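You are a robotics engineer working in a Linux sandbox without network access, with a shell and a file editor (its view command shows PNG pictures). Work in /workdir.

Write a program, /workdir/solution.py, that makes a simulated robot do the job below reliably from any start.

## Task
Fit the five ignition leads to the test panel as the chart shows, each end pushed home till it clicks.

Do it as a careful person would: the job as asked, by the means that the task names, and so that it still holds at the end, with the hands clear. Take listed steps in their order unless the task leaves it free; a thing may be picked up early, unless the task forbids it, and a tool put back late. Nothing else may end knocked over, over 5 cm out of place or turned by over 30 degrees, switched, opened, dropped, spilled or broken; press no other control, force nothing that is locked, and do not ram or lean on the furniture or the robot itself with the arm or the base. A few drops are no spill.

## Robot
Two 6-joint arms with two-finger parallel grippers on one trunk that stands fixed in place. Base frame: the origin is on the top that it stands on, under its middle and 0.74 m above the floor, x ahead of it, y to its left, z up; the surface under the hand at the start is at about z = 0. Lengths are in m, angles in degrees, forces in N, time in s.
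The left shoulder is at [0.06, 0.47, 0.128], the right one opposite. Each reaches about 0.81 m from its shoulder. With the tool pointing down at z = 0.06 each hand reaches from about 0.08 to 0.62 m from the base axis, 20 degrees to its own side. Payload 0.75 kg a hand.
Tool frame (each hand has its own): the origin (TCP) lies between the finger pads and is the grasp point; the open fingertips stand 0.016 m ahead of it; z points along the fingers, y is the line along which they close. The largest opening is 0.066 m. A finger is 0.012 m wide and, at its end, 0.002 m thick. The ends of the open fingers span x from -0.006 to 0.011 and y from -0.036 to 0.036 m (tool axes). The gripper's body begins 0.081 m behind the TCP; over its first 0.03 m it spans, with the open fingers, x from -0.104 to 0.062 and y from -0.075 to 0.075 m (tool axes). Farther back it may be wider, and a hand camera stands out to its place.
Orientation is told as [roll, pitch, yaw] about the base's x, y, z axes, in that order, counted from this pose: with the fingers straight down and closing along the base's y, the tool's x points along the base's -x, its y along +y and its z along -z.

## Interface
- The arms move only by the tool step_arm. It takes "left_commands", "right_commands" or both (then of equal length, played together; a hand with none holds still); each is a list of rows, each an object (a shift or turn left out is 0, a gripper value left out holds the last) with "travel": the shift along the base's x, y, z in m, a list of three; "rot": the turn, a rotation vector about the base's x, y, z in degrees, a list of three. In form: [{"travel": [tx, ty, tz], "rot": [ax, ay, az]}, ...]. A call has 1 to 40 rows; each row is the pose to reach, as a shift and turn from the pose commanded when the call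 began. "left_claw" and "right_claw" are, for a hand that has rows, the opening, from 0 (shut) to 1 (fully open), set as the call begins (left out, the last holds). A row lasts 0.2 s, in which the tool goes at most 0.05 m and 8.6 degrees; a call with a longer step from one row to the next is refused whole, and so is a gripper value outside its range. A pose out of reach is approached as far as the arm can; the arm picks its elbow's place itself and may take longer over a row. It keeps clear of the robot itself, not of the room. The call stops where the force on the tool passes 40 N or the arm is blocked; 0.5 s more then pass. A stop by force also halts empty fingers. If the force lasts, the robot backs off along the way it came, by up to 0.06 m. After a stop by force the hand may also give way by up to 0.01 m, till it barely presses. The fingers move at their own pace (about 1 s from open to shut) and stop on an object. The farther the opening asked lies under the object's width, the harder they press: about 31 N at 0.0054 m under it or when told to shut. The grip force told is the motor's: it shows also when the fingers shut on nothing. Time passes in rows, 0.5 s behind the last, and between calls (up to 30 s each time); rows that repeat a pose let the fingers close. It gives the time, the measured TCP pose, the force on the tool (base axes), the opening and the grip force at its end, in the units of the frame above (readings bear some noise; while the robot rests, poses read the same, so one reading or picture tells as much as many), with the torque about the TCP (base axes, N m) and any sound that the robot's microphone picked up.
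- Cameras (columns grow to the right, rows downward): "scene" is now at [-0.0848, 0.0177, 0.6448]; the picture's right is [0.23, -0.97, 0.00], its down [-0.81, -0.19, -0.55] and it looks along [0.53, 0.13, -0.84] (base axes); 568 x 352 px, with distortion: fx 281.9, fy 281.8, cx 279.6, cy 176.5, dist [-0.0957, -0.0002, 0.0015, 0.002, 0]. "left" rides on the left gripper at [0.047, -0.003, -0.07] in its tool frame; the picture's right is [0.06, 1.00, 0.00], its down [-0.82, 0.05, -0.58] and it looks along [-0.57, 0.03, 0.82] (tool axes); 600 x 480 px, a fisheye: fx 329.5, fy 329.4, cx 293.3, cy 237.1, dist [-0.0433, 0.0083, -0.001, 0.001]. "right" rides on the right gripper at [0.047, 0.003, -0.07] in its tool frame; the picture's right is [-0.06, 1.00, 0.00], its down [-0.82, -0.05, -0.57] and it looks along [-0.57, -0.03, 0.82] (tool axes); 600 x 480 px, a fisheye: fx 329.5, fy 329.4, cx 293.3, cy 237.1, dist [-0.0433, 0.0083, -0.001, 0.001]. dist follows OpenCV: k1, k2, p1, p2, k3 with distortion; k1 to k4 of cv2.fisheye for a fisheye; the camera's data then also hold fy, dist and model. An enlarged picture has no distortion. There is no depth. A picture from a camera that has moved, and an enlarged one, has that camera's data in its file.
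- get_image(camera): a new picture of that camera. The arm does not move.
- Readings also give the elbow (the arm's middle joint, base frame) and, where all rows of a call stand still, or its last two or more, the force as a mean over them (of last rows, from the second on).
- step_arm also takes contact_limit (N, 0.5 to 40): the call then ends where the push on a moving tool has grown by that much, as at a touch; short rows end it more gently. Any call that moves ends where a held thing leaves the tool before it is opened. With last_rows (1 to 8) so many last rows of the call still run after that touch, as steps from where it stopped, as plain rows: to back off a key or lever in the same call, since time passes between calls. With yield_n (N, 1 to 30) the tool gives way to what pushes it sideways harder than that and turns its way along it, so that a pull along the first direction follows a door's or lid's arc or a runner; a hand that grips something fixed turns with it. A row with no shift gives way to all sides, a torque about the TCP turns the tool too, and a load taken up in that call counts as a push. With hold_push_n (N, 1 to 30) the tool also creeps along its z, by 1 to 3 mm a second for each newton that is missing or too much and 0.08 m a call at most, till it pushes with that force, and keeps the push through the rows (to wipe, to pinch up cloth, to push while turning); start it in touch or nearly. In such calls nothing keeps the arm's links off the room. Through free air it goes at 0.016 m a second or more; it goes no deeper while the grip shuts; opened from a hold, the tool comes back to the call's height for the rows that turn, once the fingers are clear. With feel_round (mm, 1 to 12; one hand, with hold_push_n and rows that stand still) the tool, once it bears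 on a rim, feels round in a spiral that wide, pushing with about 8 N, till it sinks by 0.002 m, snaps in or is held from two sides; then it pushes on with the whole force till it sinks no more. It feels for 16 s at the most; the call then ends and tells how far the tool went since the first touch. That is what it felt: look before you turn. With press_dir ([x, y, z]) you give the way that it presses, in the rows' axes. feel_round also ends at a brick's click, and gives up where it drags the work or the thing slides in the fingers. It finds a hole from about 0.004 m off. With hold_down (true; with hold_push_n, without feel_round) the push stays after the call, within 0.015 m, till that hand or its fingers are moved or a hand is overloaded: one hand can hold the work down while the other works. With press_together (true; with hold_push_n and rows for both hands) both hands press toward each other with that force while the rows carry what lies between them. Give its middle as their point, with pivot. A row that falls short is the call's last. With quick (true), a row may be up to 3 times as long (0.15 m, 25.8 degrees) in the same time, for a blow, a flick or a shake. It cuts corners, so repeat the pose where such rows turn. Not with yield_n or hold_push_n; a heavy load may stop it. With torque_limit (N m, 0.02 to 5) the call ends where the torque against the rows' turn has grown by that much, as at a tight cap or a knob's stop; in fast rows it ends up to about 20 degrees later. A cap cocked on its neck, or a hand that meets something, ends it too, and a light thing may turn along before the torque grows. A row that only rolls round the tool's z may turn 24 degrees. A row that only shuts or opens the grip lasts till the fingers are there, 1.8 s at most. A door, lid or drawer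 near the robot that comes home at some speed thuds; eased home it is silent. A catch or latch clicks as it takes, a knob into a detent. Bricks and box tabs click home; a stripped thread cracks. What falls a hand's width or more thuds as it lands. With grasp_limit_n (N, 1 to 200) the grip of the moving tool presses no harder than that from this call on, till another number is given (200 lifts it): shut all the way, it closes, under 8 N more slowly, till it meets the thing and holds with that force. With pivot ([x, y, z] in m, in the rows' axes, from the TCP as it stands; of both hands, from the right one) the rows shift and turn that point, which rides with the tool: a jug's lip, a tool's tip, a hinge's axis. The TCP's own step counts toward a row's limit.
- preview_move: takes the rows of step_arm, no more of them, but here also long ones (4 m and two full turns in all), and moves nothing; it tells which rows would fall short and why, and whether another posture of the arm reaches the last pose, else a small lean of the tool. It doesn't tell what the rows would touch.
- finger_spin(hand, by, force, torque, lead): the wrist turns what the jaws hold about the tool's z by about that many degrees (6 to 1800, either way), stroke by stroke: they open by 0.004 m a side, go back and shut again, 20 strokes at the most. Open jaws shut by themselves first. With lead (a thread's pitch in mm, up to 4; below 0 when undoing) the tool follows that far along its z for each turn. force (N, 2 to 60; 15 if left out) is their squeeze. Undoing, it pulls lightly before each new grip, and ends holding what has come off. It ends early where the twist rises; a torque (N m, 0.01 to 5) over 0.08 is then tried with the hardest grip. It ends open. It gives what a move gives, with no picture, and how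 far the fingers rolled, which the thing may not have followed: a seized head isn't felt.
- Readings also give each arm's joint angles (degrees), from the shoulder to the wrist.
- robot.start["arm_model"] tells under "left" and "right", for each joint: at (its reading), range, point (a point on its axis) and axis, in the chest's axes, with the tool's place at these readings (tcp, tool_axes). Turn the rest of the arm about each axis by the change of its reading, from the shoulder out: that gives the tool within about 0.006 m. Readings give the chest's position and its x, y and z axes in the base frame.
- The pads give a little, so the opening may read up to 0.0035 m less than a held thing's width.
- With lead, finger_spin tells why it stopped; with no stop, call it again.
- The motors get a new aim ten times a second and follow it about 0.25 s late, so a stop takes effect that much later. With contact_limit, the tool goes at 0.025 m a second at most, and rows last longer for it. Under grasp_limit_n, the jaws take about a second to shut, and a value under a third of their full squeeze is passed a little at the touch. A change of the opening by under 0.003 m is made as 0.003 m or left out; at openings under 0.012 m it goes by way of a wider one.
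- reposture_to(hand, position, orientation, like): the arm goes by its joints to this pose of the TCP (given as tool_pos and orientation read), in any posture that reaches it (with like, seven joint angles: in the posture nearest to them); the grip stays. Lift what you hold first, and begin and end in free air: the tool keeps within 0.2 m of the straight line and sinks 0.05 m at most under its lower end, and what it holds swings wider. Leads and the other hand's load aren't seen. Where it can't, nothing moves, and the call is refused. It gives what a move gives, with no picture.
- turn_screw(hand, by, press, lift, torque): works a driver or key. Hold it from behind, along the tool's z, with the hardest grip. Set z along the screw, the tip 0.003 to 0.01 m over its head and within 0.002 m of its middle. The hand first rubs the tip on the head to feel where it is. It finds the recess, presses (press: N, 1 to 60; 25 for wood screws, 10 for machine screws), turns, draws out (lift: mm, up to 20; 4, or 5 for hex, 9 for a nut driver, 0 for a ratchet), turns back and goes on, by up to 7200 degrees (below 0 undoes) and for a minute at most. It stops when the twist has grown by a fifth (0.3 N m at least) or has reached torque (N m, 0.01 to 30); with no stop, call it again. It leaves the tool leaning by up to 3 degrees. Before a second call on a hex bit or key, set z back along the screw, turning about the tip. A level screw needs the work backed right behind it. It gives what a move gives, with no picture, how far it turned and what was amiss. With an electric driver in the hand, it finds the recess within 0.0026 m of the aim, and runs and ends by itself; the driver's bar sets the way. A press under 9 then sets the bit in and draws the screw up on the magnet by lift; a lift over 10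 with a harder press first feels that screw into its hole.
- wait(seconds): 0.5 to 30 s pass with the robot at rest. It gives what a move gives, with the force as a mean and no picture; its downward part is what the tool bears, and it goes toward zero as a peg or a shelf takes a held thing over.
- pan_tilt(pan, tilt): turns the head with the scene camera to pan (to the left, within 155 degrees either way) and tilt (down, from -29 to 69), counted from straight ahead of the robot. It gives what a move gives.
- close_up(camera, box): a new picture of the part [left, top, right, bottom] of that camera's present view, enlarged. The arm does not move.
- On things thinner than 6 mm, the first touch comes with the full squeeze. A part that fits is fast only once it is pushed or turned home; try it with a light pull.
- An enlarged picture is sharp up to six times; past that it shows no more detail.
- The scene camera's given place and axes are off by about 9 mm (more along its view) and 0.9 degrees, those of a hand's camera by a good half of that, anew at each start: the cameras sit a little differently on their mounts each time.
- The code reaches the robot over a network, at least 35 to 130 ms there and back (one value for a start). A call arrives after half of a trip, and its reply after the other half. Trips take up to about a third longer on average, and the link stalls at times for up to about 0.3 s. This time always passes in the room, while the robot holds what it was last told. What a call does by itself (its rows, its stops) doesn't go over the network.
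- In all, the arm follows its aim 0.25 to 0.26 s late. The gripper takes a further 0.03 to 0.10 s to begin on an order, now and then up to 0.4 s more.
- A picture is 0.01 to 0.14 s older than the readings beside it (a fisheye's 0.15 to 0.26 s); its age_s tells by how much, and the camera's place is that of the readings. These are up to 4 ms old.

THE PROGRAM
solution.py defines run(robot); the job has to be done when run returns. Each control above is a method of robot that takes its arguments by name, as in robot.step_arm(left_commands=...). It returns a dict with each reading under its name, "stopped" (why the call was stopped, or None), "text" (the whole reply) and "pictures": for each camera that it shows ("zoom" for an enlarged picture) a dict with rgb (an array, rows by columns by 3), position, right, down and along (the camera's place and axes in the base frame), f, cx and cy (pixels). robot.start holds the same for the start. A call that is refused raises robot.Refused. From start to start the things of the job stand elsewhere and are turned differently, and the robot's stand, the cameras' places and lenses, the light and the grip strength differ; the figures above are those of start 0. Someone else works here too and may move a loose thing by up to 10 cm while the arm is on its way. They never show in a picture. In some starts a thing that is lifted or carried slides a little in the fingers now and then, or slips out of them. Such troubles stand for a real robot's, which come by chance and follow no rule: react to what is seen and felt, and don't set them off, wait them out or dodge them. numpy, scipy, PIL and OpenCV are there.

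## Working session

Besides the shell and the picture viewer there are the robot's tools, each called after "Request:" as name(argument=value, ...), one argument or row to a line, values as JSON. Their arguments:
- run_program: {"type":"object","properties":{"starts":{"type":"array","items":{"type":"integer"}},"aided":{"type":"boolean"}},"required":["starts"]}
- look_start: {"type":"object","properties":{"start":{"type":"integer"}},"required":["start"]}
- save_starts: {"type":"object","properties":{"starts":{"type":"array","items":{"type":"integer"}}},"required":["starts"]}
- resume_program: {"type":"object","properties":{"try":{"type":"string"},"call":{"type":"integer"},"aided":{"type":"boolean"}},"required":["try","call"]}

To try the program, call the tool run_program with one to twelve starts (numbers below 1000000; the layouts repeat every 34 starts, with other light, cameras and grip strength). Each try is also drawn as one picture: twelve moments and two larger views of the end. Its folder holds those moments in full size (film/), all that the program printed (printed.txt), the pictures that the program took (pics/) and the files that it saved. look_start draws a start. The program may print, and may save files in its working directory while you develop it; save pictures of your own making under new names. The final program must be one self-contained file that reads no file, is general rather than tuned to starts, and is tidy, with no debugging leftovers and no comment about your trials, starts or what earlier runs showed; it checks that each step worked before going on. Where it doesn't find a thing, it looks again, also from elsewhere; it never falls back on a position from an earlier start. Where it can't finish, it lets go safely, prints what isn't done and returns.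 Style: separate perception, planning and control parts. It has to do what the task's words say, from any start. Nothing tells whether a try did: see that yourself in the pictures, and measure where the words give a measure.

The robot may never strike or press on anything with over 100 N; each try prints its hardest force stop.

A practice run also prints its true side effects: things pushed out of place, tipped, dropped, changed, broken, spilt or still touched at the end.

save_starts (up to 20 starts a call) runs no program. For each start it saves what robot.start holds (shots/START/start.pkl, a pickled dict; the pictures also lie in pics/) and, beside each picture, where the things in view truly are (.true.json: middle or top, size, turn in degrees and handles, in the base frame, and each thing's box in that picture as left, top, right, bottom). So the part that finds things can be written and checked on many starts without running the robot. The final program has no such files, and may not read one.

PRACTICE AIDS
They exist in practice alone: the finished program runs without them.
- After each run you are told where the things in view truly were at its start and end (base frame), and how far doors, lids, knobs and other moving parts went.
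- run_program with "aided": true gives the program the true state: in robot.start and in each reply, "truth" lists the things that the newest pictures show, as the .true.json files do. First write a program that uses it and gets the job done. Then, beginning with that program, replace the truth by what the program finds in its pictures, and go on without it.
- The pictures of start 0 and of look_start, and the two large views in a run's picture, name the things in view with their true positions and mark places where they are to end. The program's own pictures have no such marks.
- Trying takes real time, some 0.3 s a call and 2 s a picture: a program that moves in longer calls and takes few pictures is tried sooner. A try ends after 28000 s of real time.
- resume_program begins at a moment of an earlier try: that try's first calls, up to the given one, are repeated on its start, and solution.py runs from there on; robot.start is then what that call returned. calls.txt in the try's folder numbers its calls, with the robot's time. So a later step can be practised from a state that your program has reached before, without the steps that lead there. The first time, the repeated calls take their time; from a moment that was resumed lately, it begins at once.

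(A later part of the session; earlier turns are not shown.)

```bash
cd /workdir && cat src/h_task.py
```

```text
# ======================================================================================
# The job
# ======================================================================================

# The chart's leads from the bottom of the cap upward, so that no plug is in the fingers' way.
# Each has the hand that fits it and its two ends, in the order in which they are best fitted.
CHART = [("left", (("boot", "2"), ("orange", "blue"))),
         ("right", (("orange", "green"), ("boot", "4"))),
         ("right", (("grey", "coil"), ("grey", "middle"))),
         ("left", (("boot", "1"), ("orange", "white"))),
         ("left", (("boot", "3"), ("orange", "yellow")))]


def note(*words):
    print(*words)


def plug_hull(plug, extra=2 * MM):
    ring = unit(grid((X_AXIS, 1, 1), (Y_AXIS, 1, 1), (Z_AXIS, 1, 1)) + 1e-9) * (plug.shape.radius + extra)
    return np.r_[plug.at(plug.shape.nose) + ring, plug.rear + ring]


class Job:
    CRUISE = 0.15

    def __init__(self, robot):
        self.robot = robot
        self.arms = {hand: Arm(robot, hand) for hand in SIDES}
        self.room = self.scene = self.bench = None
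        self.known, self.failed = [], []

    # ---- looking

    def park_pose(self, arm):
        return Pose(np.array([0.24, 0.48 * arm.side, 0.33]), tool_axes(0, 0))

    def park(self, arm):
        pose = self.park_pose(arm)
        if norm(arm.pose.p - pose.p) > 0.04:
            arm.travel(self.room, pose, 0.2)

    def scene_zoom(self, points, margin=0):
        reply = self.robot.close_up(camera="scene", box=zoom_box(self.scene, points, margin))
        return View(reply["pictures"]["zoom"], self.scene.pose)

    def find_panel(self):
        for arm in self.arms.values():
            arm.follow(line(arm.model, arm.angles, arm.model.posture(self.park_pose(arm))), opening=0.036)
        self.robot.pan_tilt(pan=0, tilt=60)
        self.scene = View(self.robot.get_image(camera="scene")["pictures"]["scene"])
        panel = guess_panel(self.scene)
        view = self.scene_zoom(panel.apply(list(SOCKETS.values())), 10)
        seen = sight_sockets(view, blank(view), panel, list(SOCKETS), 30 * MM, (0.03, 0.02))
        place = view.pose @ seen.camera.inverse()
        panel = Pose(place.apply(SOCKETS["middle"]) * [1, 1, 0], turn(rotvec(place.R) * Z_AXIS))
        self.scene = self.scene.at(panel @ seen.camera)
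        self.room = Room(panel)
        note("panel", panel.p * 1000, yaw_of(panel.R[:, 0]), len(seen.names))

    def survey(self, fitted=None):
        """The loose plugs, the likeliest leads among them, and the other end of the plug in a socket."""
        for arm in self.arms.values():
            self.park(arm)
        tile = np.array([(0, 0, 0), (0.66, 0, 0), (0.66, 0.64, 0), (0.16, 0.58, 0)])
        views = [self.scene_zoom(tile * [1, side, 1]) for side in (1, -1)]
        solids = self.room.solids() + [solid for arm in self.arms.values() for solid in arm.arm_solids()]
        solids += [plug_hull(self.room.seated(kind, socket)) for socket, kind in self.room.plugged.items()]
        solids.append(list(itertools.product((-0.06, 0.045), (-0.05, 0.05), (0, 0.3))))
        self.bench = BenchMap(views, solids)
        plugs = [plug for plug in self.bench.plugs()
                 if BENCH_SIDES[0] < self.room.panel.local(plug.tip)[1] < BENCH_SIDES[1]]
        raised = None
        if fitted is not None:
            seated = self.room.seated(self.room.plugged[fitted], fitted)
            tip, rear = self.scene.on_level(self.scene.project([seated.tip, seated.rear]), BenchMap.LEVEL)
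            raised = Plug(seated.kind, rear + unit(tip - rear) * seated.shape.length, unit(tip - rear))
        options = [self.remembered(lead) for lead in self.bench.leads(plugs, raised)]
        gain, leads = best_pairing(options)
        self.known = [lead for lead in leads if raised not in lead.ends and lead.cost < UNTRACED]
        note("survey", len(plugs), "plugs", [round(lead.cost) for lead in leads])
        free = [lead.ends[0] for lead in leads if raised in lead.ends]
        if free:
            rival, _ = best_pairing([lead for lead in options if lead.ends != (free[0], raised)])
            note("  free end margin", round(gain - rival, 1))
        return plugs, leads, free

    def remembered(self, lead):
        """A lead whose ends have not moved is still the one that was traced before."""
        for old in self.known:
            if all(any(same_place(end, other) for other in old.ends) for end in lead.ends) and old.cost < lead.cost:
                return Lead(lead.ends, old.cable, old.cost)
        return lead

    def sight(self, arm, slack, doubt, least, held=None):
        tool, panel = arm.pose, self.room.panel
        names = [name for name in SOCKETS if name not in self.room.plugged]
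        lens = arm.lens.at(tool @ arm.mount)
        places = panel.apply([SOCKETS[name] for name in names])
        near = np.abs(lens.project(places) - lens.centre)[:, 0] < 230
        if not near.any():
            return False
        margin = (slack + 8 * MM) * lens.pixels_per_metre(places[near].mean(0))
        view, hidden = arm.picture(zoom_box(lens, places[near], margin), tool)
        plugs = [self.room.seated(kind, socket) for socket, kind in self.room.plugged.items()]
        fill_hulls(hidden, view, [plug_hull(plug, 0) for plug in plugs + ([held.carried_by(tool)] if held else [])])
        seen = sight_sockets(view, hidden, panel, names, slack, doubt)
        if seen is None or len(seen.names) < least:
            note("  no sighting", seen and seen.names)
            return False
        centre = seen.points.mean(0)
        def miss():
            return ((panel.inverse() @ arm.pose @ arm.mount).apply(seen.camera.local(centre)) - centre) * 1000
        before = miss()
        arm.calibration.add(arm.angles, arm.mount, seen)
        note("  sighted", len(seen.names), before, miss())
        return True

    def viewpoint(self, arm, y, distance, yaw, roll):
        """A pose from which the camera sees that part of the panel above the fingertips."""
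        panel = self.room.panel
        for lean in range(roll, 50, 10):
            R = panel.R @ tool_axes(arm.side * yaw, 35, -arm.side * lean)
            sight = R @ turn(-0.26 * Y_AXIS) @ Z_AXIS
            pose = Pose(panel.apply([0, y, 0.075]) - distance * sight - R @ arm.mount.p, R)
            if arm.model.posture(pose.moved(0.015 * Z_AXIS)) is not None:
                return pose
        return None

    def calibrate(self, arm):
        view, _ = arm.picture(arm.FINGER_BOX, ORIGIN)
        mount = locate_camera_on_hand(view, arm.mount, arm.opening)
        note(arm.hand, "mount", mount and arm.mount.to(mount)[:3] * 1000)
        arm.mount = mount or arm.mount
        arm.calibration = Calibration(arm.nominal, self.room.panel)
        count = 0
        for y, distance, yaw, roll in ((0.02, 0.2, -10, 0), (0.06, 0.2, 0, 10), (0.0, 0.16, -30, 0), (0.03, 0.15, 0, 30),
                                       (0.07, 0.15, 10, 0)):
            pose = self.viewpoint(arm, 0.04 + arm.side * y, distance, yaw, roll)
            if pose is None:
                continue
            arm.travel(self.room, pose, 0.0, opening=FULL_OPENING)
            count += self.sight(arm, *((45 * MM, (0.02, 0.07), 7) if not count else (14 * MM, (0.006, 0.03), 3)))
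        self.park(arm)

    # ---- handling

    def pitch_costs(self, arm, kind, socket):
        fits = {pitch: plan_fit(self.room, arm.model, arm.side, usual_hold(kind, pitch), socket) for pitch in PITCHES}
        return {pitch: fit.cost + ((pitch - 26) / 20) ** 2 for pitch, fit in fits.items() if fit}

    def pick(self, arm, grip, costs):
        arm.travel(self.room, grip.hover, self.CRUISE, opening=grip.opening + 8 * MM)
        for slack in (24 * MM, 6 * MM, 6 * MM):
            finder = PlugFinder(*arm.picture(arm.HOVER_BOX, arm.pose))
            plug = finder.lying(grip.plug, slack)
            if plug is None:
                raise Setback("the plug is not where it was seen")
            note("  lying", (plug.middle - grip.plug.middle) * 1000, round(wrap(yaw_of(plug.axis) - yaw_of(grip.plug.axis))), plug.middle * 1000)
            grip = plan_grip(self.room, arm.model, plug, costs)
            if grip is None:
                raise Setback("the plug cannot be gripped where it lies")
            grip = place_fingers(grip, finder.clutter)
            miss = arm.pose.to(grip.hover)
            if norm(miss[:2]) < 10 * MM and abs(miss[2]) < 15 * MM and norm(miss[3:]) < 0.15:
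                break
            arm.go(grip.hover)
        note("  grip", grip.pitch, grip.roll, grip.depth, grip.opening, round(grip.cost, 2))
        above = grip.pose.moved(20 * MM * Z_AXIS)
        arm.go(above, opening=grip.opening)
        arm.settle(above, 1.5 * MM, tries=2)
        arm.go(grip.pose.moved(-1.5 * MM * Z_AXIS), pace=8 * MM)
        note("  down", grip.pose.to(arm.pose)[:3] * 1000, arm.force)
        arm.grip(0.0)
        note("  shut", arm.opening, grip.pose.to(arm.pose)[:3] * 1000)
        arm.held = grip.plug.seen_from(grip.pose)
        arm.go(arm.pose.moved(35 * MM * Z_AXIS), pace=12 * MM)
        self.check_hold(arm)

    def check_hold(self, arm):
        guess = arm.held
        if arm.opening < 9 * MM:
            arm.held = None
            raise Setback(f"the fingers do not hold the plug {arm.opening}")
        held = PlugFinder(*arm.picture(arm.HELD_BOX, ORIGIN)).held(guess)
        if held is None:
            raise Setback("the plug is not seen between the fingers")
        note("  held", arm.opening, (held.tip - guess.tip) * 1000, np.degrees(np.cross(guess.axis, held.axis)))
        arm.held = held

    def planned_fit(self, arm, socket, *rolls):
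        fit = plan_fit(self.room, arm.model, arm.side, arm.held, socket, *rolls)
        if fit is None:
            raise Setback("the plug cannot be fitted as it is held")
        return fit

    def fit(self, arm, socket):
        seated = self.room.seated(arm.held.kind, socket)
        nose = seated.shape.nose

        def depth():
            return nose + (arm.held.carried_by(arm.pose).tip - seated.tip) @ seated.axis

        def where():
            plug = arm.held.carried_by(arm.pose)
            return (plug.tip - seated.tip) * 1000, np.degrees(np.cross(seated.axis, plug.axis))[1:], arm.force, arm.heard

        fit = self.planned_fit(arm, socket)
        arm.travel(self.room, fit.drawn(nose + 40 * MM, 45 * MM), self.CRUISE, pace=30 * MM)
        self.sight(arm, 5 * MM, (0.002, 0.01), 2, arm.held)
        for aside, above in ((0, 0), (0, 0), (0, 1.3), (0, -1.3), (1.3, 0), (-1.3, 0)):
            arm.go(fit.drawn(nose + 25 * MM))
            self.check_hold(arm)
            fit = self.planned_fit(arm, socket, (fit.roll - 5, fit.roll, fit.roll + 5))
            fit = replace(fit, pose=fit.drawn(0, above * MM).moved(aside * MM * fit.pose.R[:, 1]))
            note("  fit", socket, fit.roll, round(fit.cost, 2), aside, above)
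            for gap in (15, 8, 3):
                arm.go(fit.drawn(nose + gap * MM), pace=8 * MM)
            arm.settle(fit.drawn(nose + 2 * MM), 0.8 * MM, arm.held.tip, tries=2)
            note("   set", *where())
            arm.heard = ""
            arm.go(fit.drawn(nose - 4 * MM), pace=3 * MM)
            note("   enter", *where())
            for force, least in ((7, 3), (13, 4), (19, 5), (24, 5), (28, 5)):
                arm.press(seated.axis, force, 2.0)
                note("   press", force, *where())
                if "snap" in arm.heard or depth() < least * MM:
                    break
            arm.press(seated.axis, 1, 2.0)
            note("   ease", *where())
            if "snap" in arm.heard:
                self.room.plugged[socket] = seated.kind
                arm.held = None
                arm.grip(release_opening(seated.kind))
                note("   open", fit.pose.to(arm.pose)[:3] * 1000, arm.force)
                arm.go(arm.pose.moved(40 * MM * fit.up - 10 * MM * seated.axis), pace=10 * MM)
                note("   off", fit.drawn(10 * MM, 40 * MM).to(arm.pose)[:3] * 1000, arm.force)
                arm.picture(arm.HOVER_BOX, ORIGIN)
                return
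            arm.picture(arm.HELD_BOX, ORIGIN)
            arm.go(arm.pose.moved(-(max(depth(), 0) + 8 * MM) * seated.axis), pace=5 * MM)
        raise Setback("the plug does not go home")

    def put_down(self, arm, fitted):
        """Lay the held plug on a free spot on the arm's side, and let go of it."""
        home = self.room.panel.apply([-0.1, 0.06 + 0.22 * arm.side, 0])
        tether = None if fitted is None else self.room.seated(self.room.plugged[fitted], fitted).rear
        pose = plan_rest(self.room, arm.model, self.bench, arm.held, home, tether)
        if pose is not None:
            arm.travel(self.room, pose.moved(30 * MM * Z_AXIS), self.CRUISE, pace=30 * MM)
            arm.go(pose.moved(MM * Z_AXIS), pace=8 * MM)
        arm.held = None
        arm.grip(30 * MM)
        arm.go(arm.pose.moved(40 * MM * Z_AXIS), pace=12 * MM)

    def choose(self, arm, plugs, costs, first):
        grips = []
        for plug in plugs:
            grip = plan_grip(self.room, arm.model, plug, costs)
            if grip is not None:
                grip = place_fingers(grip, lambda points: ramp(-self.bench.at("room", points), -2 * MM, 0))
                cost = grip.cost + 3 * sum(same_place(plug, other) for other in self.failed)
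                if first:
                    cost += 8 * abs(self.room.panel.local(plug.tip)[1] - 0.06) + 20 * (plug.tip[1] * arm.side < -0.05)
                grips.append(replace(grip, cost=cost))
        return min(grips, key=lambda grip: grip.cost, default=None)

    def fit_lead(self, hand, ends):
        arm = self.arms[hand]
        for _ in range(8):
            todo = [(kind, socket) for kind, socket in ends if socket not in self.room.plugged]
            if not todo:
                return True
            fitted = next((socket for _, socket in ends if socket in self.room.plugged), None)
            kind, socket = todo[0]
            grip = None
            try:
                plugs, leads, free = self.survey(fitted)
                costs = self.pitch_costs(arm, kind, socket)
                candidates = free if fitted else [plug for plug in plugs if plug.kind == kind]
                grip = self.choose(arm, candidates, costs, fitted is None)
                if grip is None:
                    note("no grip", [(plug.tip * 1000, yaw_of(plug.axis)) for plug in candidates])
                    return False
                note(hand, kind, socket, self.room.panel.local(grip.plug.tip) * 1000, round(yaw_of(grip.plug.axis)))
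                self.pick(arm, grip, costs)
                self.fit(arm, socket)
            except Setback as setback:
                note("SETBACK", setback)
                if grip is not None:
                    self.failed.append(grip.plug)
                if arm.held is not None:
                    self.put_down(arm, fitted)
                else:
                    arm.grip(30 * MM)
        return False


def run(robot):
    job = Job(robot)
    job.find_panel()
    for arm in job.arms.values():
        job.calibrate(arm)
    for hand, ends in CHART:
        if not job.fit_lead(hand, ends):
            break
    job.survey()
    job.scene_zoom(job.room.panel.apply(list(SOCKETS.values()) + [(-0.07, 0, 0.05)]), 10)
    print("plugged", list(job.room.plugged))
```

```bash
cd /workdir && cat src/a_geometry.py src/b_parts.py src/bb_kinematics.py
```

```text
"""Fit the five ignition leads to the test panel."""

import itertools
from dataclasses import dataclass, replace

import cv2
import numpy as np
from scipy import ndimage
from scipy.optimize import least_squares
from scipy.spatial.distance import cdist
from scipy.spatial.transform import Rotation

# ======================================================================================
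# Geometry
# ======================================================================================

MM = 1e-3
X_AXIS, Y_AXIS, Z_AXIS = np.eye(3)
TOOL_DOWN = np.diag([-1.0, 1.0, -1.0])


def unit(v):
    return v / np.linalg.norm(v, axis=-1, keepdims=True)


def norm(v):
    return float(np.linalg.norm(v))


def turn(rotvec):
    """Rotation matrix of a rotation vector in radians."""
    return cv2.Rodrigues(np.asarray(rotvec, float))[0]


def rotvec(matrix):
    return Rotation.from_matrix(matrix).as_rotvec()


def heading(yaw):
    """Level unit vector for a yaw in degrees."""
    return np.array([np.cos(np.radians(yaw)), np.sin(np.radians(yaw)), 0.0])


def yaw_of(v):
    return float(np.degrees(np.arctan2(v[1], v[0])))


def wrap(degrees):
    return (degrees + 180.0) % 360.0 - 180.0


def align(a, b):
    """Smallest rotation that takes direction a to direction b."""
    axis = np.cross(a, b)
    return turn(axis / max(norm(axis), 1e-12) * np.arctan2(norm(axis), a @ b))


def tool_axes(yaw, pitch, roll=0.0):
    """Fingers leaning forward by pitch, rolled about the level direction of yaw."""
    return Rotation.from_euler("ZXY", [yaw, roll, -pitch], degrees=True).as_matrix() @ TOOL_DOWN


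@dataclass(frozen=True, eq=False)
class Pose:
    p: np.ndarray
    R: np.ndarray

    def __matmul__(self, other):
        return Pose(self.p + self.R @ other.p, self.R @ other.R)

    def inverse(self):
        return Pose(-self.R.T @ self.p, self.R.T)

    def apply(self, points):
        return np.asarray(points) @ self.R.T + self.p

    def local(self, points):
        return (np.asarray(points) - self.p) @ self.R

    def moved(self, shift, spin=(0.0, 0.0, 0.0)):
        """Shifted, and turned about its own origin, along the parent's axes."""
        return Pose(self.p + shift, turn(spin) @ self.R)

    def to(self, other):
        """Shift and rotation vector that lead to the other pose."""
        return np.r_[other.p - self.p, rotvec(other.R @ self.R.T)]


class View:
    """A picture together with the camera that took it."""

    def __init__(self, picture, pose=None):
        self.picture = picture
        self.rgb = np.asarray(picture["rgb"])
        axes = np.stack([picture["right"], picture["down"], picture["along"]], 1)
        self.pose = pose or Pose(np.array(picture["position"], float),
                                 Rotation.from_matrix(axes).as_matrix())
        self.f = np.array([picture["f"], picture.get("fy", picture["f"])])
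        self.centre = np.array([picture["cx"], picture["cy"]])
        self.model = picture.get("model")
        self.dist = np.array(picture.get("dist", ()), float)
        self.size = np.array(self.rgb.shape[1::-1])

    def at(self, pose):
        return View(self.picture, pose)

    def project(self, points, pose=None):
        q = (pose or self.pose).local(points)
        n = q[..., :2] / np.maximum(q[..., 2:], 1e-4)
        r2 = np.sum(n * n, -1, keepdims=True)
        if self.model == "fisheye":
            r = np.sqrt(r2) + 1e-12
            t = np.arctan(r)
            n = n / r * t * np.polyval(np.r_[self.dist[::-1], 1.0], t * t)
        elif self.model:
            k1, k2, p1, p2, k3 = self.dist
            x, y, s = n[..., :1], n[..., 1:], np.minimum(r2, 2.5)
            n = n * (1 + k1 * s + k2 * s ** 2 + k3 * s ** 3) + np.concatenate(
                [2 * p1 * x * y + p2 * (r2 + 2 * x * x), p1 * (r2 + 2 * y * y) + 2 * p2 * x * y], -1)
        return n * self.f + self.centre

    def rays(self, pixels):
        n = (np.atleast_2d(pixels).astype(float) - self.centre) / self.f
        if self.model:
            undistort = cv2.fisheye.undistortPoints if self.model == "fisheye" else cv2.undistortPoints
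            n = undistort(n.reshape(-1, 1, 2), np.eye(3), self.dist)[:, 0]
        return unit(np.c_[n, np.ones(len(n))]) @ self.pose.R.T

    def on_level(self, pixels, z):
        rays = self.rays(pixels)
        return self.pose.p + rays * ((z - self.pose.p[2]) / rays[:, 2:])

    def shows(self, pixels, margin=2.0):
        return np.all((pixels >= margin) & (pixels <= self.size - 1 - margin), -1)

    def pixels_per_metre(self, point):
        return self.f[0] / max(self.pose.local(point)[2], 0.02)


# ======================================================================================
# The parts: their shapes, and what the chart asks for
# ======================================================================================


def tower(angle):
    return 0.0, 31 * np.cos(np.radians(angle)), 31 * np.sin(np.radians(angle))


# Panel frame: origin on the bench under the mouth of the middle tower, x into the sockets.
CAP_HEIGHT = 80 * MM
SOCKETS = {name: np.array(place) * MM + CAP_HEIGHT * Z_AXIS for name, place in {
    "1": (4, 210, -16), "2": (4, 168, -16), "3": (4, 126, -16), "4": (4, 84, -16),
    "white": tower(20), "yellow": tower(110), "green": tower(200), "blue": tower(290),
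    "middle": (0, 0, 0), "coil": (0, -88, -8)}.items()}


# Solid parts of the panel and of what stands round it: x, y and z from and to.
PANEL_BOXES = np.array([
    (13, 103, -135, 254, 0, 7),         # foot plate
    (4, 44, 60, 236, 42, 97),           # block with the spark plugs
    (0, 44, -45, 45, 35, 125),          # distributor cap
    (0, 44, -112, -64, 48, 96),         # coil
    (42, 50, -119, 238, 0, 147),        # board
    (100, 275, 196, 224, 0, 120),       # legs of the chart
    (100, 275, -106, -78, 0, 120),
    (186, 275, -156, 274, 113, 600),    # chart
    (312, 500, -900, 900, 0, 900),      # wall
]).reshape(-1, 3, 2) * MM
BENCH_SIDES = -500 * MM, 660 * MM


def hole_radius(name):
    return (5.6 if name.isdigit() else 4.15) * MM


@dataclass(frozen=True, eq=False)
class PlugShape:
    """A turned part: (distance from the tip, radius), ending in a stub of its cable."""
    profile: np.ndarray
    nose: float
    shoulder: float
    length: float
    radius: float
    nose_radius: float


def plug_shape(nose, nose_radius, shoulder, radius, neck):
    length = shoulder + 10
    profile = [(0, nose_radius - 0.8), (0.8, nose_radius), (nose, nose_radius), (nose, radius - 0.6),
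               (nose + 0.6, radius), (shoulder, radius), (shoulder + neck, 5.4), (length, 4), (length, 3),
               (length + 12, 3)]
    return PlugShape(np.array(profile) * MM, *np.array([nose, shoulder, length, radius, nose_radius]) * MM)


SHAPES = {"boot": plug_shape(22, 5.4, 56, 8.5, 3),
          "orange": plug_shape(14, 4.0, 40, 7.5, 2),
          "grey": plug_shape(14, 4.0, 40, 7.5, 2)}

# Outline of the +y fingertip as the hand camera sees it (tool frame, y from the pad).
FINGER_OUTLINE = np.array([(14.3, 14.4, -12.0), (9.1, 1.45, 15.9), (9.1, -0.1, 15.9),
                           (-0.9, -0.1, 16.0), (-11.3, 2.8, -12.5)]) * MM
FULL_OPENING = 66 * MM
CABLE_LENGTH = 385 * MM


def finger_corners(opening, z):
    """Corners of the two fingers' cross-sections at a tool-frame z."""
    back = 16 * MM - z
    x = -0.9 * MM - min(0.365 * back, 18 * MM), 9.1 * MM + min(0.186 * back, 10 * MM)
    y = opening / 2, opening / 2 + 1.5 * MM + min(0.46 * back, 22 * MM)
    return np.array([[(a, side * b, z) for a in x for b in y] for side in (-1, 1)])


@dataclass(frozen=True, eq=False)
class Plug:
    """One end of a lead: its tip, and the direction in which that points."""
    kind: str
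    tip: np.ndarray
    axis: np.ndarray

    @property
    def shape(self):
        return SHAPES[self.kind]

    @property
    def middle(self):
        return self.at((self.shape.nose + self.shape.shoulder) / 2)

    @property
    def rear(self):
        return self.at(self.shape.length)

    def at(self, depth):
        return self.tip - depth * self.axis

    def seen_from(self, frame):
        return self.carried_by(frame.inverse())

    def carried_by(self, frame):
        return Plug(self.kind, frame.apply(self.tip), frame.R @ self.axis)

    def moved(self, shift, spin):
        """Shifted, and turned about the middle of its body."""
        R = turn(spin)
        return Plug(self.kind, self.middle + shift + R @ (self.tip - self.middle), R @ self.axis)


# ======================================================================================
# The arm's model
# ======================================================================================

JOINTS = [0, 1, 3, 4, 5, 6]
SIDES = {"left": 1, "right": -1}
ORIGIN = Pose(np.zeros(3), np.eye(3))


def frame_of(position, axes):
    return Pose(np.array(position, float), Rotation.from_matrix(np.transpose(axes)).as_matrix())


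@dataclass(frozen=True, eq=False)
class Kinematics:
    """One arm as a chain of six turning axes in the base frame, as it stands at the angles `home`."""
    home: np.ndarray
    limits: np.ndarray
    points: np.ndarray
    axes: np.ndarray
    tool: Pose

    @classmethod
    def of(cls, start, hand):
        model, chest = start["arm_model"][hand], frame_of(start["chest position"], start["chest axes"])
        return cls(np.radians(model["at"])[JOINTS], np.radians(model["range"])[JOINTS],
                   chest.apply(np.array(model["point"])[JOINTS]), unit(np.array(model["axis"])[JOINTS]) @ chest.R.T,
                   chest @ frame_of(model["tcp"], model["tool_axes"]))

    def corrected(self, base, offsets, tool):
        """The same arm on a displaced base, with offsets in its joints and a displaced tool."""
        return Kinematics(self.home - offsets, self.limits, base.apply(self.points), self.axes @ base.R.T,
                          base @ self.tool @ tool)

    def chain(self, angles):
        """The tool's pose, and a point on each axis with its direction."""
        R, p = np.eye(3), np.zeros(3)
        points, axes = np.empty((6, 3)), np.empty((6, 3))
        for j in range(6):
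            points[j], axes[j] = R @ self.points[j] + p, R @ self.axes[j]
            R = R @ turn(self.axes[j] * (angles[j] - self.home[j]))
            p = points[j] - R @ self.points[j]
        return Pose(p, R) @ self.tool, points, axes

    def forward(self, angles):
        return self.chain(angles)[0]

    def inverse(self, pose, seed):
        """Joint angles near the seed that reach the pose, or None."""
        angles = np.array(seed, float)
        weights = np.array([1, 1, 1, 0.2, 0.2, 0.2])
        for _ in range(30):
            tool, points, axes = self.chain(angles)
            miss = tool.to(pose) * weights
            if norm(miss) < 0.02 * MM:
                return angles
            J = (np.c_[np.cross(axes, tool.p - points), axes] * weights).T
            step = np.linalg.solve(J.T @ J + 1e-5 * np.eye(6), J.T @ miss)
            angles += step * min(1.0, 0.5 / np.abs(step).max())
        return None

    def posture(self, pose):
        """Joint angles for the pose with the elbow up and the wrist unflipped, clear of the limits, or None."""
        shoulder, elbow, wrist = self.points[[1, 2, 4]]
        upper, lower = norm(elbow - shoulder), norm(wrist - elbow)
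        reach = pose.apply(self.tool.local(wrist)) - shoulder
        if norm(reach) > upper + lower - 8 * MM or norm(reach[:2]) < 0.1:
            return None
        azimuth = yaw_of(reach)
        angles = self.inverse(pose, np.radians([-azimuth, 0, 80, 0, 80, wrap(yaw_of(pose.R[:, 1]) - 90 - azimuth)]))
        if angles is None:
            return None
        angles = np.radians(wrap(np.degrees(angles)))
        inside = np.all(np.abs(angles - self.limits.mean(1)) < np.ptp(self.limits, axis=1) / 2 - 0.08)
        return angles if inside and angles[2] > 0.4 and angles[4] > 0.2 and abs(angles[3]) < 1.9 else None
```

```bash
cd /workdir && cat src/f_planning.py
```

```text
# ======================================================================================
# Planning: clearance
# ======================================================================================


def box_surface(*spans):
    lines = [np.linspace(low, high, int((high - low) / 14) + 2) for low, high in spans]
    points = np.array(list(itertools.product(*lines)))
    return points[np.any((points == np.min(spans, 1)) | (points == np.max(spans, 1)), axis=1)]


# The hand behind its fingers as balls in the tool frame: x, y, z and radius.
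HAND_BODY = MM * np.r_[
    np.pad(box_surface((-40, 40), (-75, 75), (-111, -81)), ((0, 0), (0, 1))),
    np.pad(box_surface((-104, -40), (-30, 30), (-125, -81)), ((0, 0), (0, 1))),
    [(47, 0, -70, 22), (52, 0, -90, 25), (0, 0, -135, 45), (0, 0, -170, 45), (0, 0, -200, 48)]]


def finger_balls(opening):
    corners = np.array([finger_corners(opening, z) for z in np.r_[16:-33:-6, -42:-82:-10] * MM])
    points = np.concatenate([corners, (corners[:, :, :2] + corners[:, :, 2:]) / 2], 2).reshape(-1, 3)
    return np.pad(points, ((0, 0), (0, 1)))


def rod_distances(points, a, b):
    along = np.clip((points - a) @ (b - a) / ((b - a) @ (b - a)), 0, 1)
    return np.linalg.norm(points - a - along[:, None] * (b - a), axis=1)


class Room:
    """What the hands have to keep off: the panel with its plugs, the chart, the wall and the robot."""

    ROBOT = [(np.zeros(3), 0.7 * Z_AXIS, 0.05)] + [
        (np.array([0.06, y, -0.1]), np.array([0.06, y, 0.08]), 0.11) for y in (-0.47, 0.47)]

    def __init__(self, panel):
        self.panel = panel
        self.plugged = {}

    def seated(self, kind, socket):
        """A plug as it sits when it is home in that socket."""
        return Plug(kind, SOCKETS[socket] + SHAPES[kind].nose * X_AXIS, X_AXIS).carried_by(self.panel)

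    def solids(self):
        return [self.panel.apply(list(itertools.product(*box))) for box in PANEL_BOXES[:5]]

    def gap(self, frame, balls, but=None):
        """The least distance from balls, given in a frame, to anything but the bench and the plug in one socket."""
        points, radii = frame.apply(balls[:, :3]), balls[:, 3]
        local = self.panel.local(points)[:, None]
        outside = np.maximum(PANEL_BOXES[..., 0] - local, local - PANEL_BOXES[..., 1])
        gaps = np.where(outside.max(2) > 0, np.linalg.norm(np.maximum(outside, 0), axis=2), outside.max(2)).min(1)
        plugs = [self.seated(kind, socket) for socket, kind in self.plugged.items() if socket != but]
        for a, b, radius in self.ROBOT + [(plug.tip, plug.rear, plug.shape.radius) for plug in plugs]:
            gaps = np.minimum(gaps, rod_distances(points, a, b) - radius)
        return float(np.min(gaps - radii))

    def gaps(self, model, angles, opening, but=None):
        """How far the fingers are from things on the bench, and the rest of the arm from these and the bench."""
        tool, points, _ = model.chain(angles)
        forearm = np.c_[tool.local(np.linspace(points[4], points[2], 5)), np.full(5, 45 * MM)]
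        body = np.r_[HAND_BODY, forearm]
        height = np.min(tool.apply(body[:, :3])[:, 2] - body[:, 3])
        return self.gap(tool, finger_balls(opening), but), min(self.gap(tool, body, but), height)


def shortfall(value, wanted):
    return max(0.0, 1 - value / wanted) ** 2


def strain(angles):
    """Cost of a posture that is stretched out or has its wrist nearly straight."""
    return 4 * shortfall(angles[2] - 0.4, 0.45) + 3 * shortfall(angles[4] - 0.2, 0.5)


# ======================================================================================
# Planning: fitting a plug
# ======================================================================================

STANDOFF = 30 * MM


@dataclass(frozen=True, eq=False)
class Fit:
    """How the hand stands when the plug that it holds is home."""
    pose: Pose
    inward: np.ndarray
    roll: float
    cost: float

    @property
    def up(self):
        """Square to the plug, the way in which the fingers come off it."""
        return unit(np.cross(self.inward, self.pose.R[:, 1]))

    def drawn(self, back, up=0.0):
        return self.pose.moved(up * self.up - back * self.inward)


def grip_frame(plug, pitch, roll, depth):
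    """The tool's pose for a grip on a lying plug, with the fingertips level with its underside."""
    R = align(heading(yaw_of(plug.axis)), plug.axis) @ tool_axes(yaw_of(plug.axis), pitch, roll)
    upright = tool_axes(0, pitch)
    tips = FINGER_OUTLINE[2:4] @ upright.T
    offset = [-tips[:, 0].mean() + 3 * MM, 0, -tips[:, 2].min() - plug.shape.radius]
    return Pose(plug.at(depth) + R @ upright.T @ offset, R)


def usual_depth(kind):
    return SHAPES[kind].shoulder - (12 if kind == "boot" else 9) * MM


def usual_hold(kind, pitch):
    """A plug in the tool frame, as a grip with this pitch should leave it."""
    plug = Plug(kind, np.zeros(3), X_AXIS)
    return plug.seen_from(grip_frame(plug, pitch, 0.0, usual_depth(kind)))


def release_opening(kind):
    return 2 * SHAPES[kind].radius + 5 * MM


def plan_fit(room, model, side, held, socket, rolls=range(-15, 66, 5)):
    """The best roll about the held plug's axis for pushing it into the socket, or None."""
    seated = room.seated(held.kind, socket)
    across = unit(Y_AXIS - held.axis[1] * held.axis)
    upright = room.panel.R @ np.array([held.axis, across, np.cross(held.axis, across)])
    best = None
    for roll in sorted(rolls, key=abs):
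        if best is not None and (roll / 50) ** 2 > best.cost:
            break
        R = turn(seated.axis * np.radians(-side * roll)) @ upright
        pose = Pose(seated.tip - R @ held.tip, R)
        angles = model.posture(pose.moved(np.array([12, 0, 8]) * MM))
        if angles is None:
            continue
        fingers, body = room.gaps(model, model.inverse(pose, angles), release_opening(held.kind), but=socket)
        cost = strain(angles) + 6 * shortfall(fingers, 5 * MM) + 6 * shortfall(body, 20 * MM) + (roll / 50) ** 2
        if fingers > 0 and body > 4 * MM and (best is None or cost < best.cost):
            best = Fit(pose, seated.axis, roll, cost)
    return best


# ======================================================================================
# Planning: gripping a plug
# ======================================================================================

PITCHES = 20, 26, 33, 40
HOVER = 45 * MM


@dataclass(frozen=True, eq=False)
class Grip:
    plug: Plug
    pitch: float
    roll: float
    depth: float
    opening: float
    cost: float = 0.0

    @property
    def pose(self):
        frame = grip_frame(self.plug, self.pitch, self.roll, self.depth)
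        return frame.moved(self.plug.shape.radius * abs(np.sin(np.radians(self.roll))) * Z_AXIS)

    @property
    def hover(self):
        return self.pose.moved(HOVER * Z_AXIS + 12 * MM * self.plug.axis)

    @property
    def footprints(self):
        """Points where the fingertips come down, at the height of a cable."""
        across = unit(np.cross(Z_AXIS, self.plug.axis))
        middle = self.plug.at(self.depth) - (self.plug.shape.radius - 3 * MM) * Z_AXIS
        return np.array([middle + side * (self.opening / 2 + out * MM) * across + along * MM * self.plug.axis
                         for side in (-1, 1) for out in (0, 1.5, 3) for along in range(-7, 8, 2)])


def place_fingers(grip, clutter):
    """The grip with the depth and opening at which the fingertips meet the least clutter."""
    kind, width = grip.plug.kind, 2 * grip.plug.shape.radius
    options = []
    for shift, room in itertools.product((0, -3, 3), (10, 7, 14)):
        option = replace(grip, depth=usual_depth(kind) + shift * MM, opening=width + room * MM)
        cost = 4 * np.mean(clutter(option.footprints)) + 0.04 * abs(shift) + 0.05 * abs(room - 10)
        options.append(replace(option, cost=grip.cost + cost))
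    return min(options, key=lambda option: option.cost)


def plan_grip(room, model, plug, pitch_costs, rolls=(0, -10, 10)):
    """The best way to lean the hand over a lying plug, or None."""
    options = [Grip(plug, pitch, roll, usual_depth(plug.kind), 2 * plug.shape.radius + 10 * MM, cost + abs(roll) / 20)
               for pitch, cost in pitch_costs.items() for roll in rolls]
    best = None
    for grip in sorted(options, key=lambda grip: grip.cost):
        if best is not None and grip.cost > best.cost:
            break
        postures = [model.posture(pose) for pose in (grip.pose, grip.hover.moved(10 * MM * Z_AXIS))]
        if any(angles is None for angles in postures) or abs(postures[0][5] - postures[1][5]) > 1:
            continue
        fingers, body = np.min([room.gaps(model, angles, grip.opening) for angles in postures], 0)
        cost = grip.cost + strain(postures[1]) / 2 + 4 * shortfall(fingers, 10 * MM) + 4 * shortfall(body, 20 * MM)
        if fingers > MM and body > 5 * MM and (best is None or cost < best.cost):
            best = replace(grip, cost=cost)
    return best


def plan_rest(room, model, bench, held, home, tether):
    """The tool's pose for laying a held plug on a free spot near home, within the cable's reach; or None."""
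    options = []
    for shift in grid((X_AXIS, 0.15, 0.025), (Y_AXIS, 0.15, 0.025)):
        for yaw in (0, -30, 30):
            plug = Plug(held.kind, home + shift + held.shape.radius * Z_AXIS, heading(yaw))
            along = np.linspace(plug.tip, plug.rear, 5)
            if tether is None or norm(plug.rear - tether) < 0.2:
                free = min(bench.at("room", along).min(), 30 * MM) * (1 - bench.at("unseen", along).max())
                options.append((norm(shift) / 0.1 + abs(yaw) / 60 - free / 0.008, plug))
    across = unit(Y_AXIS - held.axis[1] * held.axis)
    upright = np.array([held.axis, across, np.cross(held.axis, across)])
    for _, plug in sorted(options, key=lambda option: option[0]):
        R = align(X_AXIS, plug.axis) @ upright
        pose = Pose(plug.tip - R @ held.tip, R)
        angles = model.posture(pose.moved(0.06 * Z_AXIS))
        if angles is not None and room.panel.local(plug.tip)[0] < -0.05:
            fingers, body = room.gaps(model, model.inverse(pose, angles), 30 * MM)
            if fingers > 20 * MM and body > 5 * MM:
                return pose
    return None


# ======================================================================================
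# Planning: routes
# ======================================================================================


def line(model, start, goal, step=20 * MM):
    """Postures from start to goal that keep the tool on a straight line where the arm can."""
    a, b = model.forward(start).p, model.forward(goal).p
    count = int(max(norm(b - a) / step, np.abs(goal - start).max() / 0.12)) + 1
    path = []
    for share in np.linspace(0, 1, count + 1)[1:-1]:
        seed = start + share * (goal - start)
        angles = model.inverse(Pose(a + share * (b - a), model.forward(seed).R), seed)
        path.append(seed if angles is None or angles[2] < 0.35 else angles)
    return path + [goal]


def shifted_posture(model, angles, shift):
    """The posture with the tool shifted, drawn in toward the shoulder if need be; or None."""
    pose = model.forward(angles).moved(shift)
    inward = unit((model.points[1] - pose.p) * [1, 1, 0])
    for step in np.arange(0, 0.13, 0.015):
        other = model.posture(pose.moved(step * inward))
        if other is not None and abs(other[5] - angles[5]) < 2:
            return other
    return None


def plan_route(room, model, start, goal, opening, height):
    """Postures from start to goal by way of a cruising height, in front of the panel if need be; or None."""

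    def vias(angles, level, front):
        place = room.panel.local(model.forward(angles).p)
        lift, back = max(level - place[2], 0) * Z_AXIS, min(front - place[0], 0) * room.panel.R[:, 0]
        return [shifted_posture(model, angles, shift) for shift in (lift, lift + back) if norm(shift) > 5 * MM]

    def clearance(path):
        return min(min(room.gaps(model, angles, opening)) for angles in path)

    wanted = min(20 * MM, clearance([start, goal]) - MM)
    best, best_gap = None, min(3 * MM, wanted - 3 * MM)
    for level, front in itertools.product((height, height + 0.05, height + 0.1), (1.0, -0.07, -0.13)):
        stops = [start, *vias(start, level, front), *vias(goal, level, front)[::-1], goal]
        stops = [angles for angles in stops if angles is not None]
        path = [angles for a, b in zip(stops, stops[1:]) if norm(a - b) > 1e-6 for angles in line(model, a, b)]
        gap = clearance(path or [goal])
        if gap > best_gap:
            best, best_gap = path, gap
        if gap >= wanted:
            break
    return best
```

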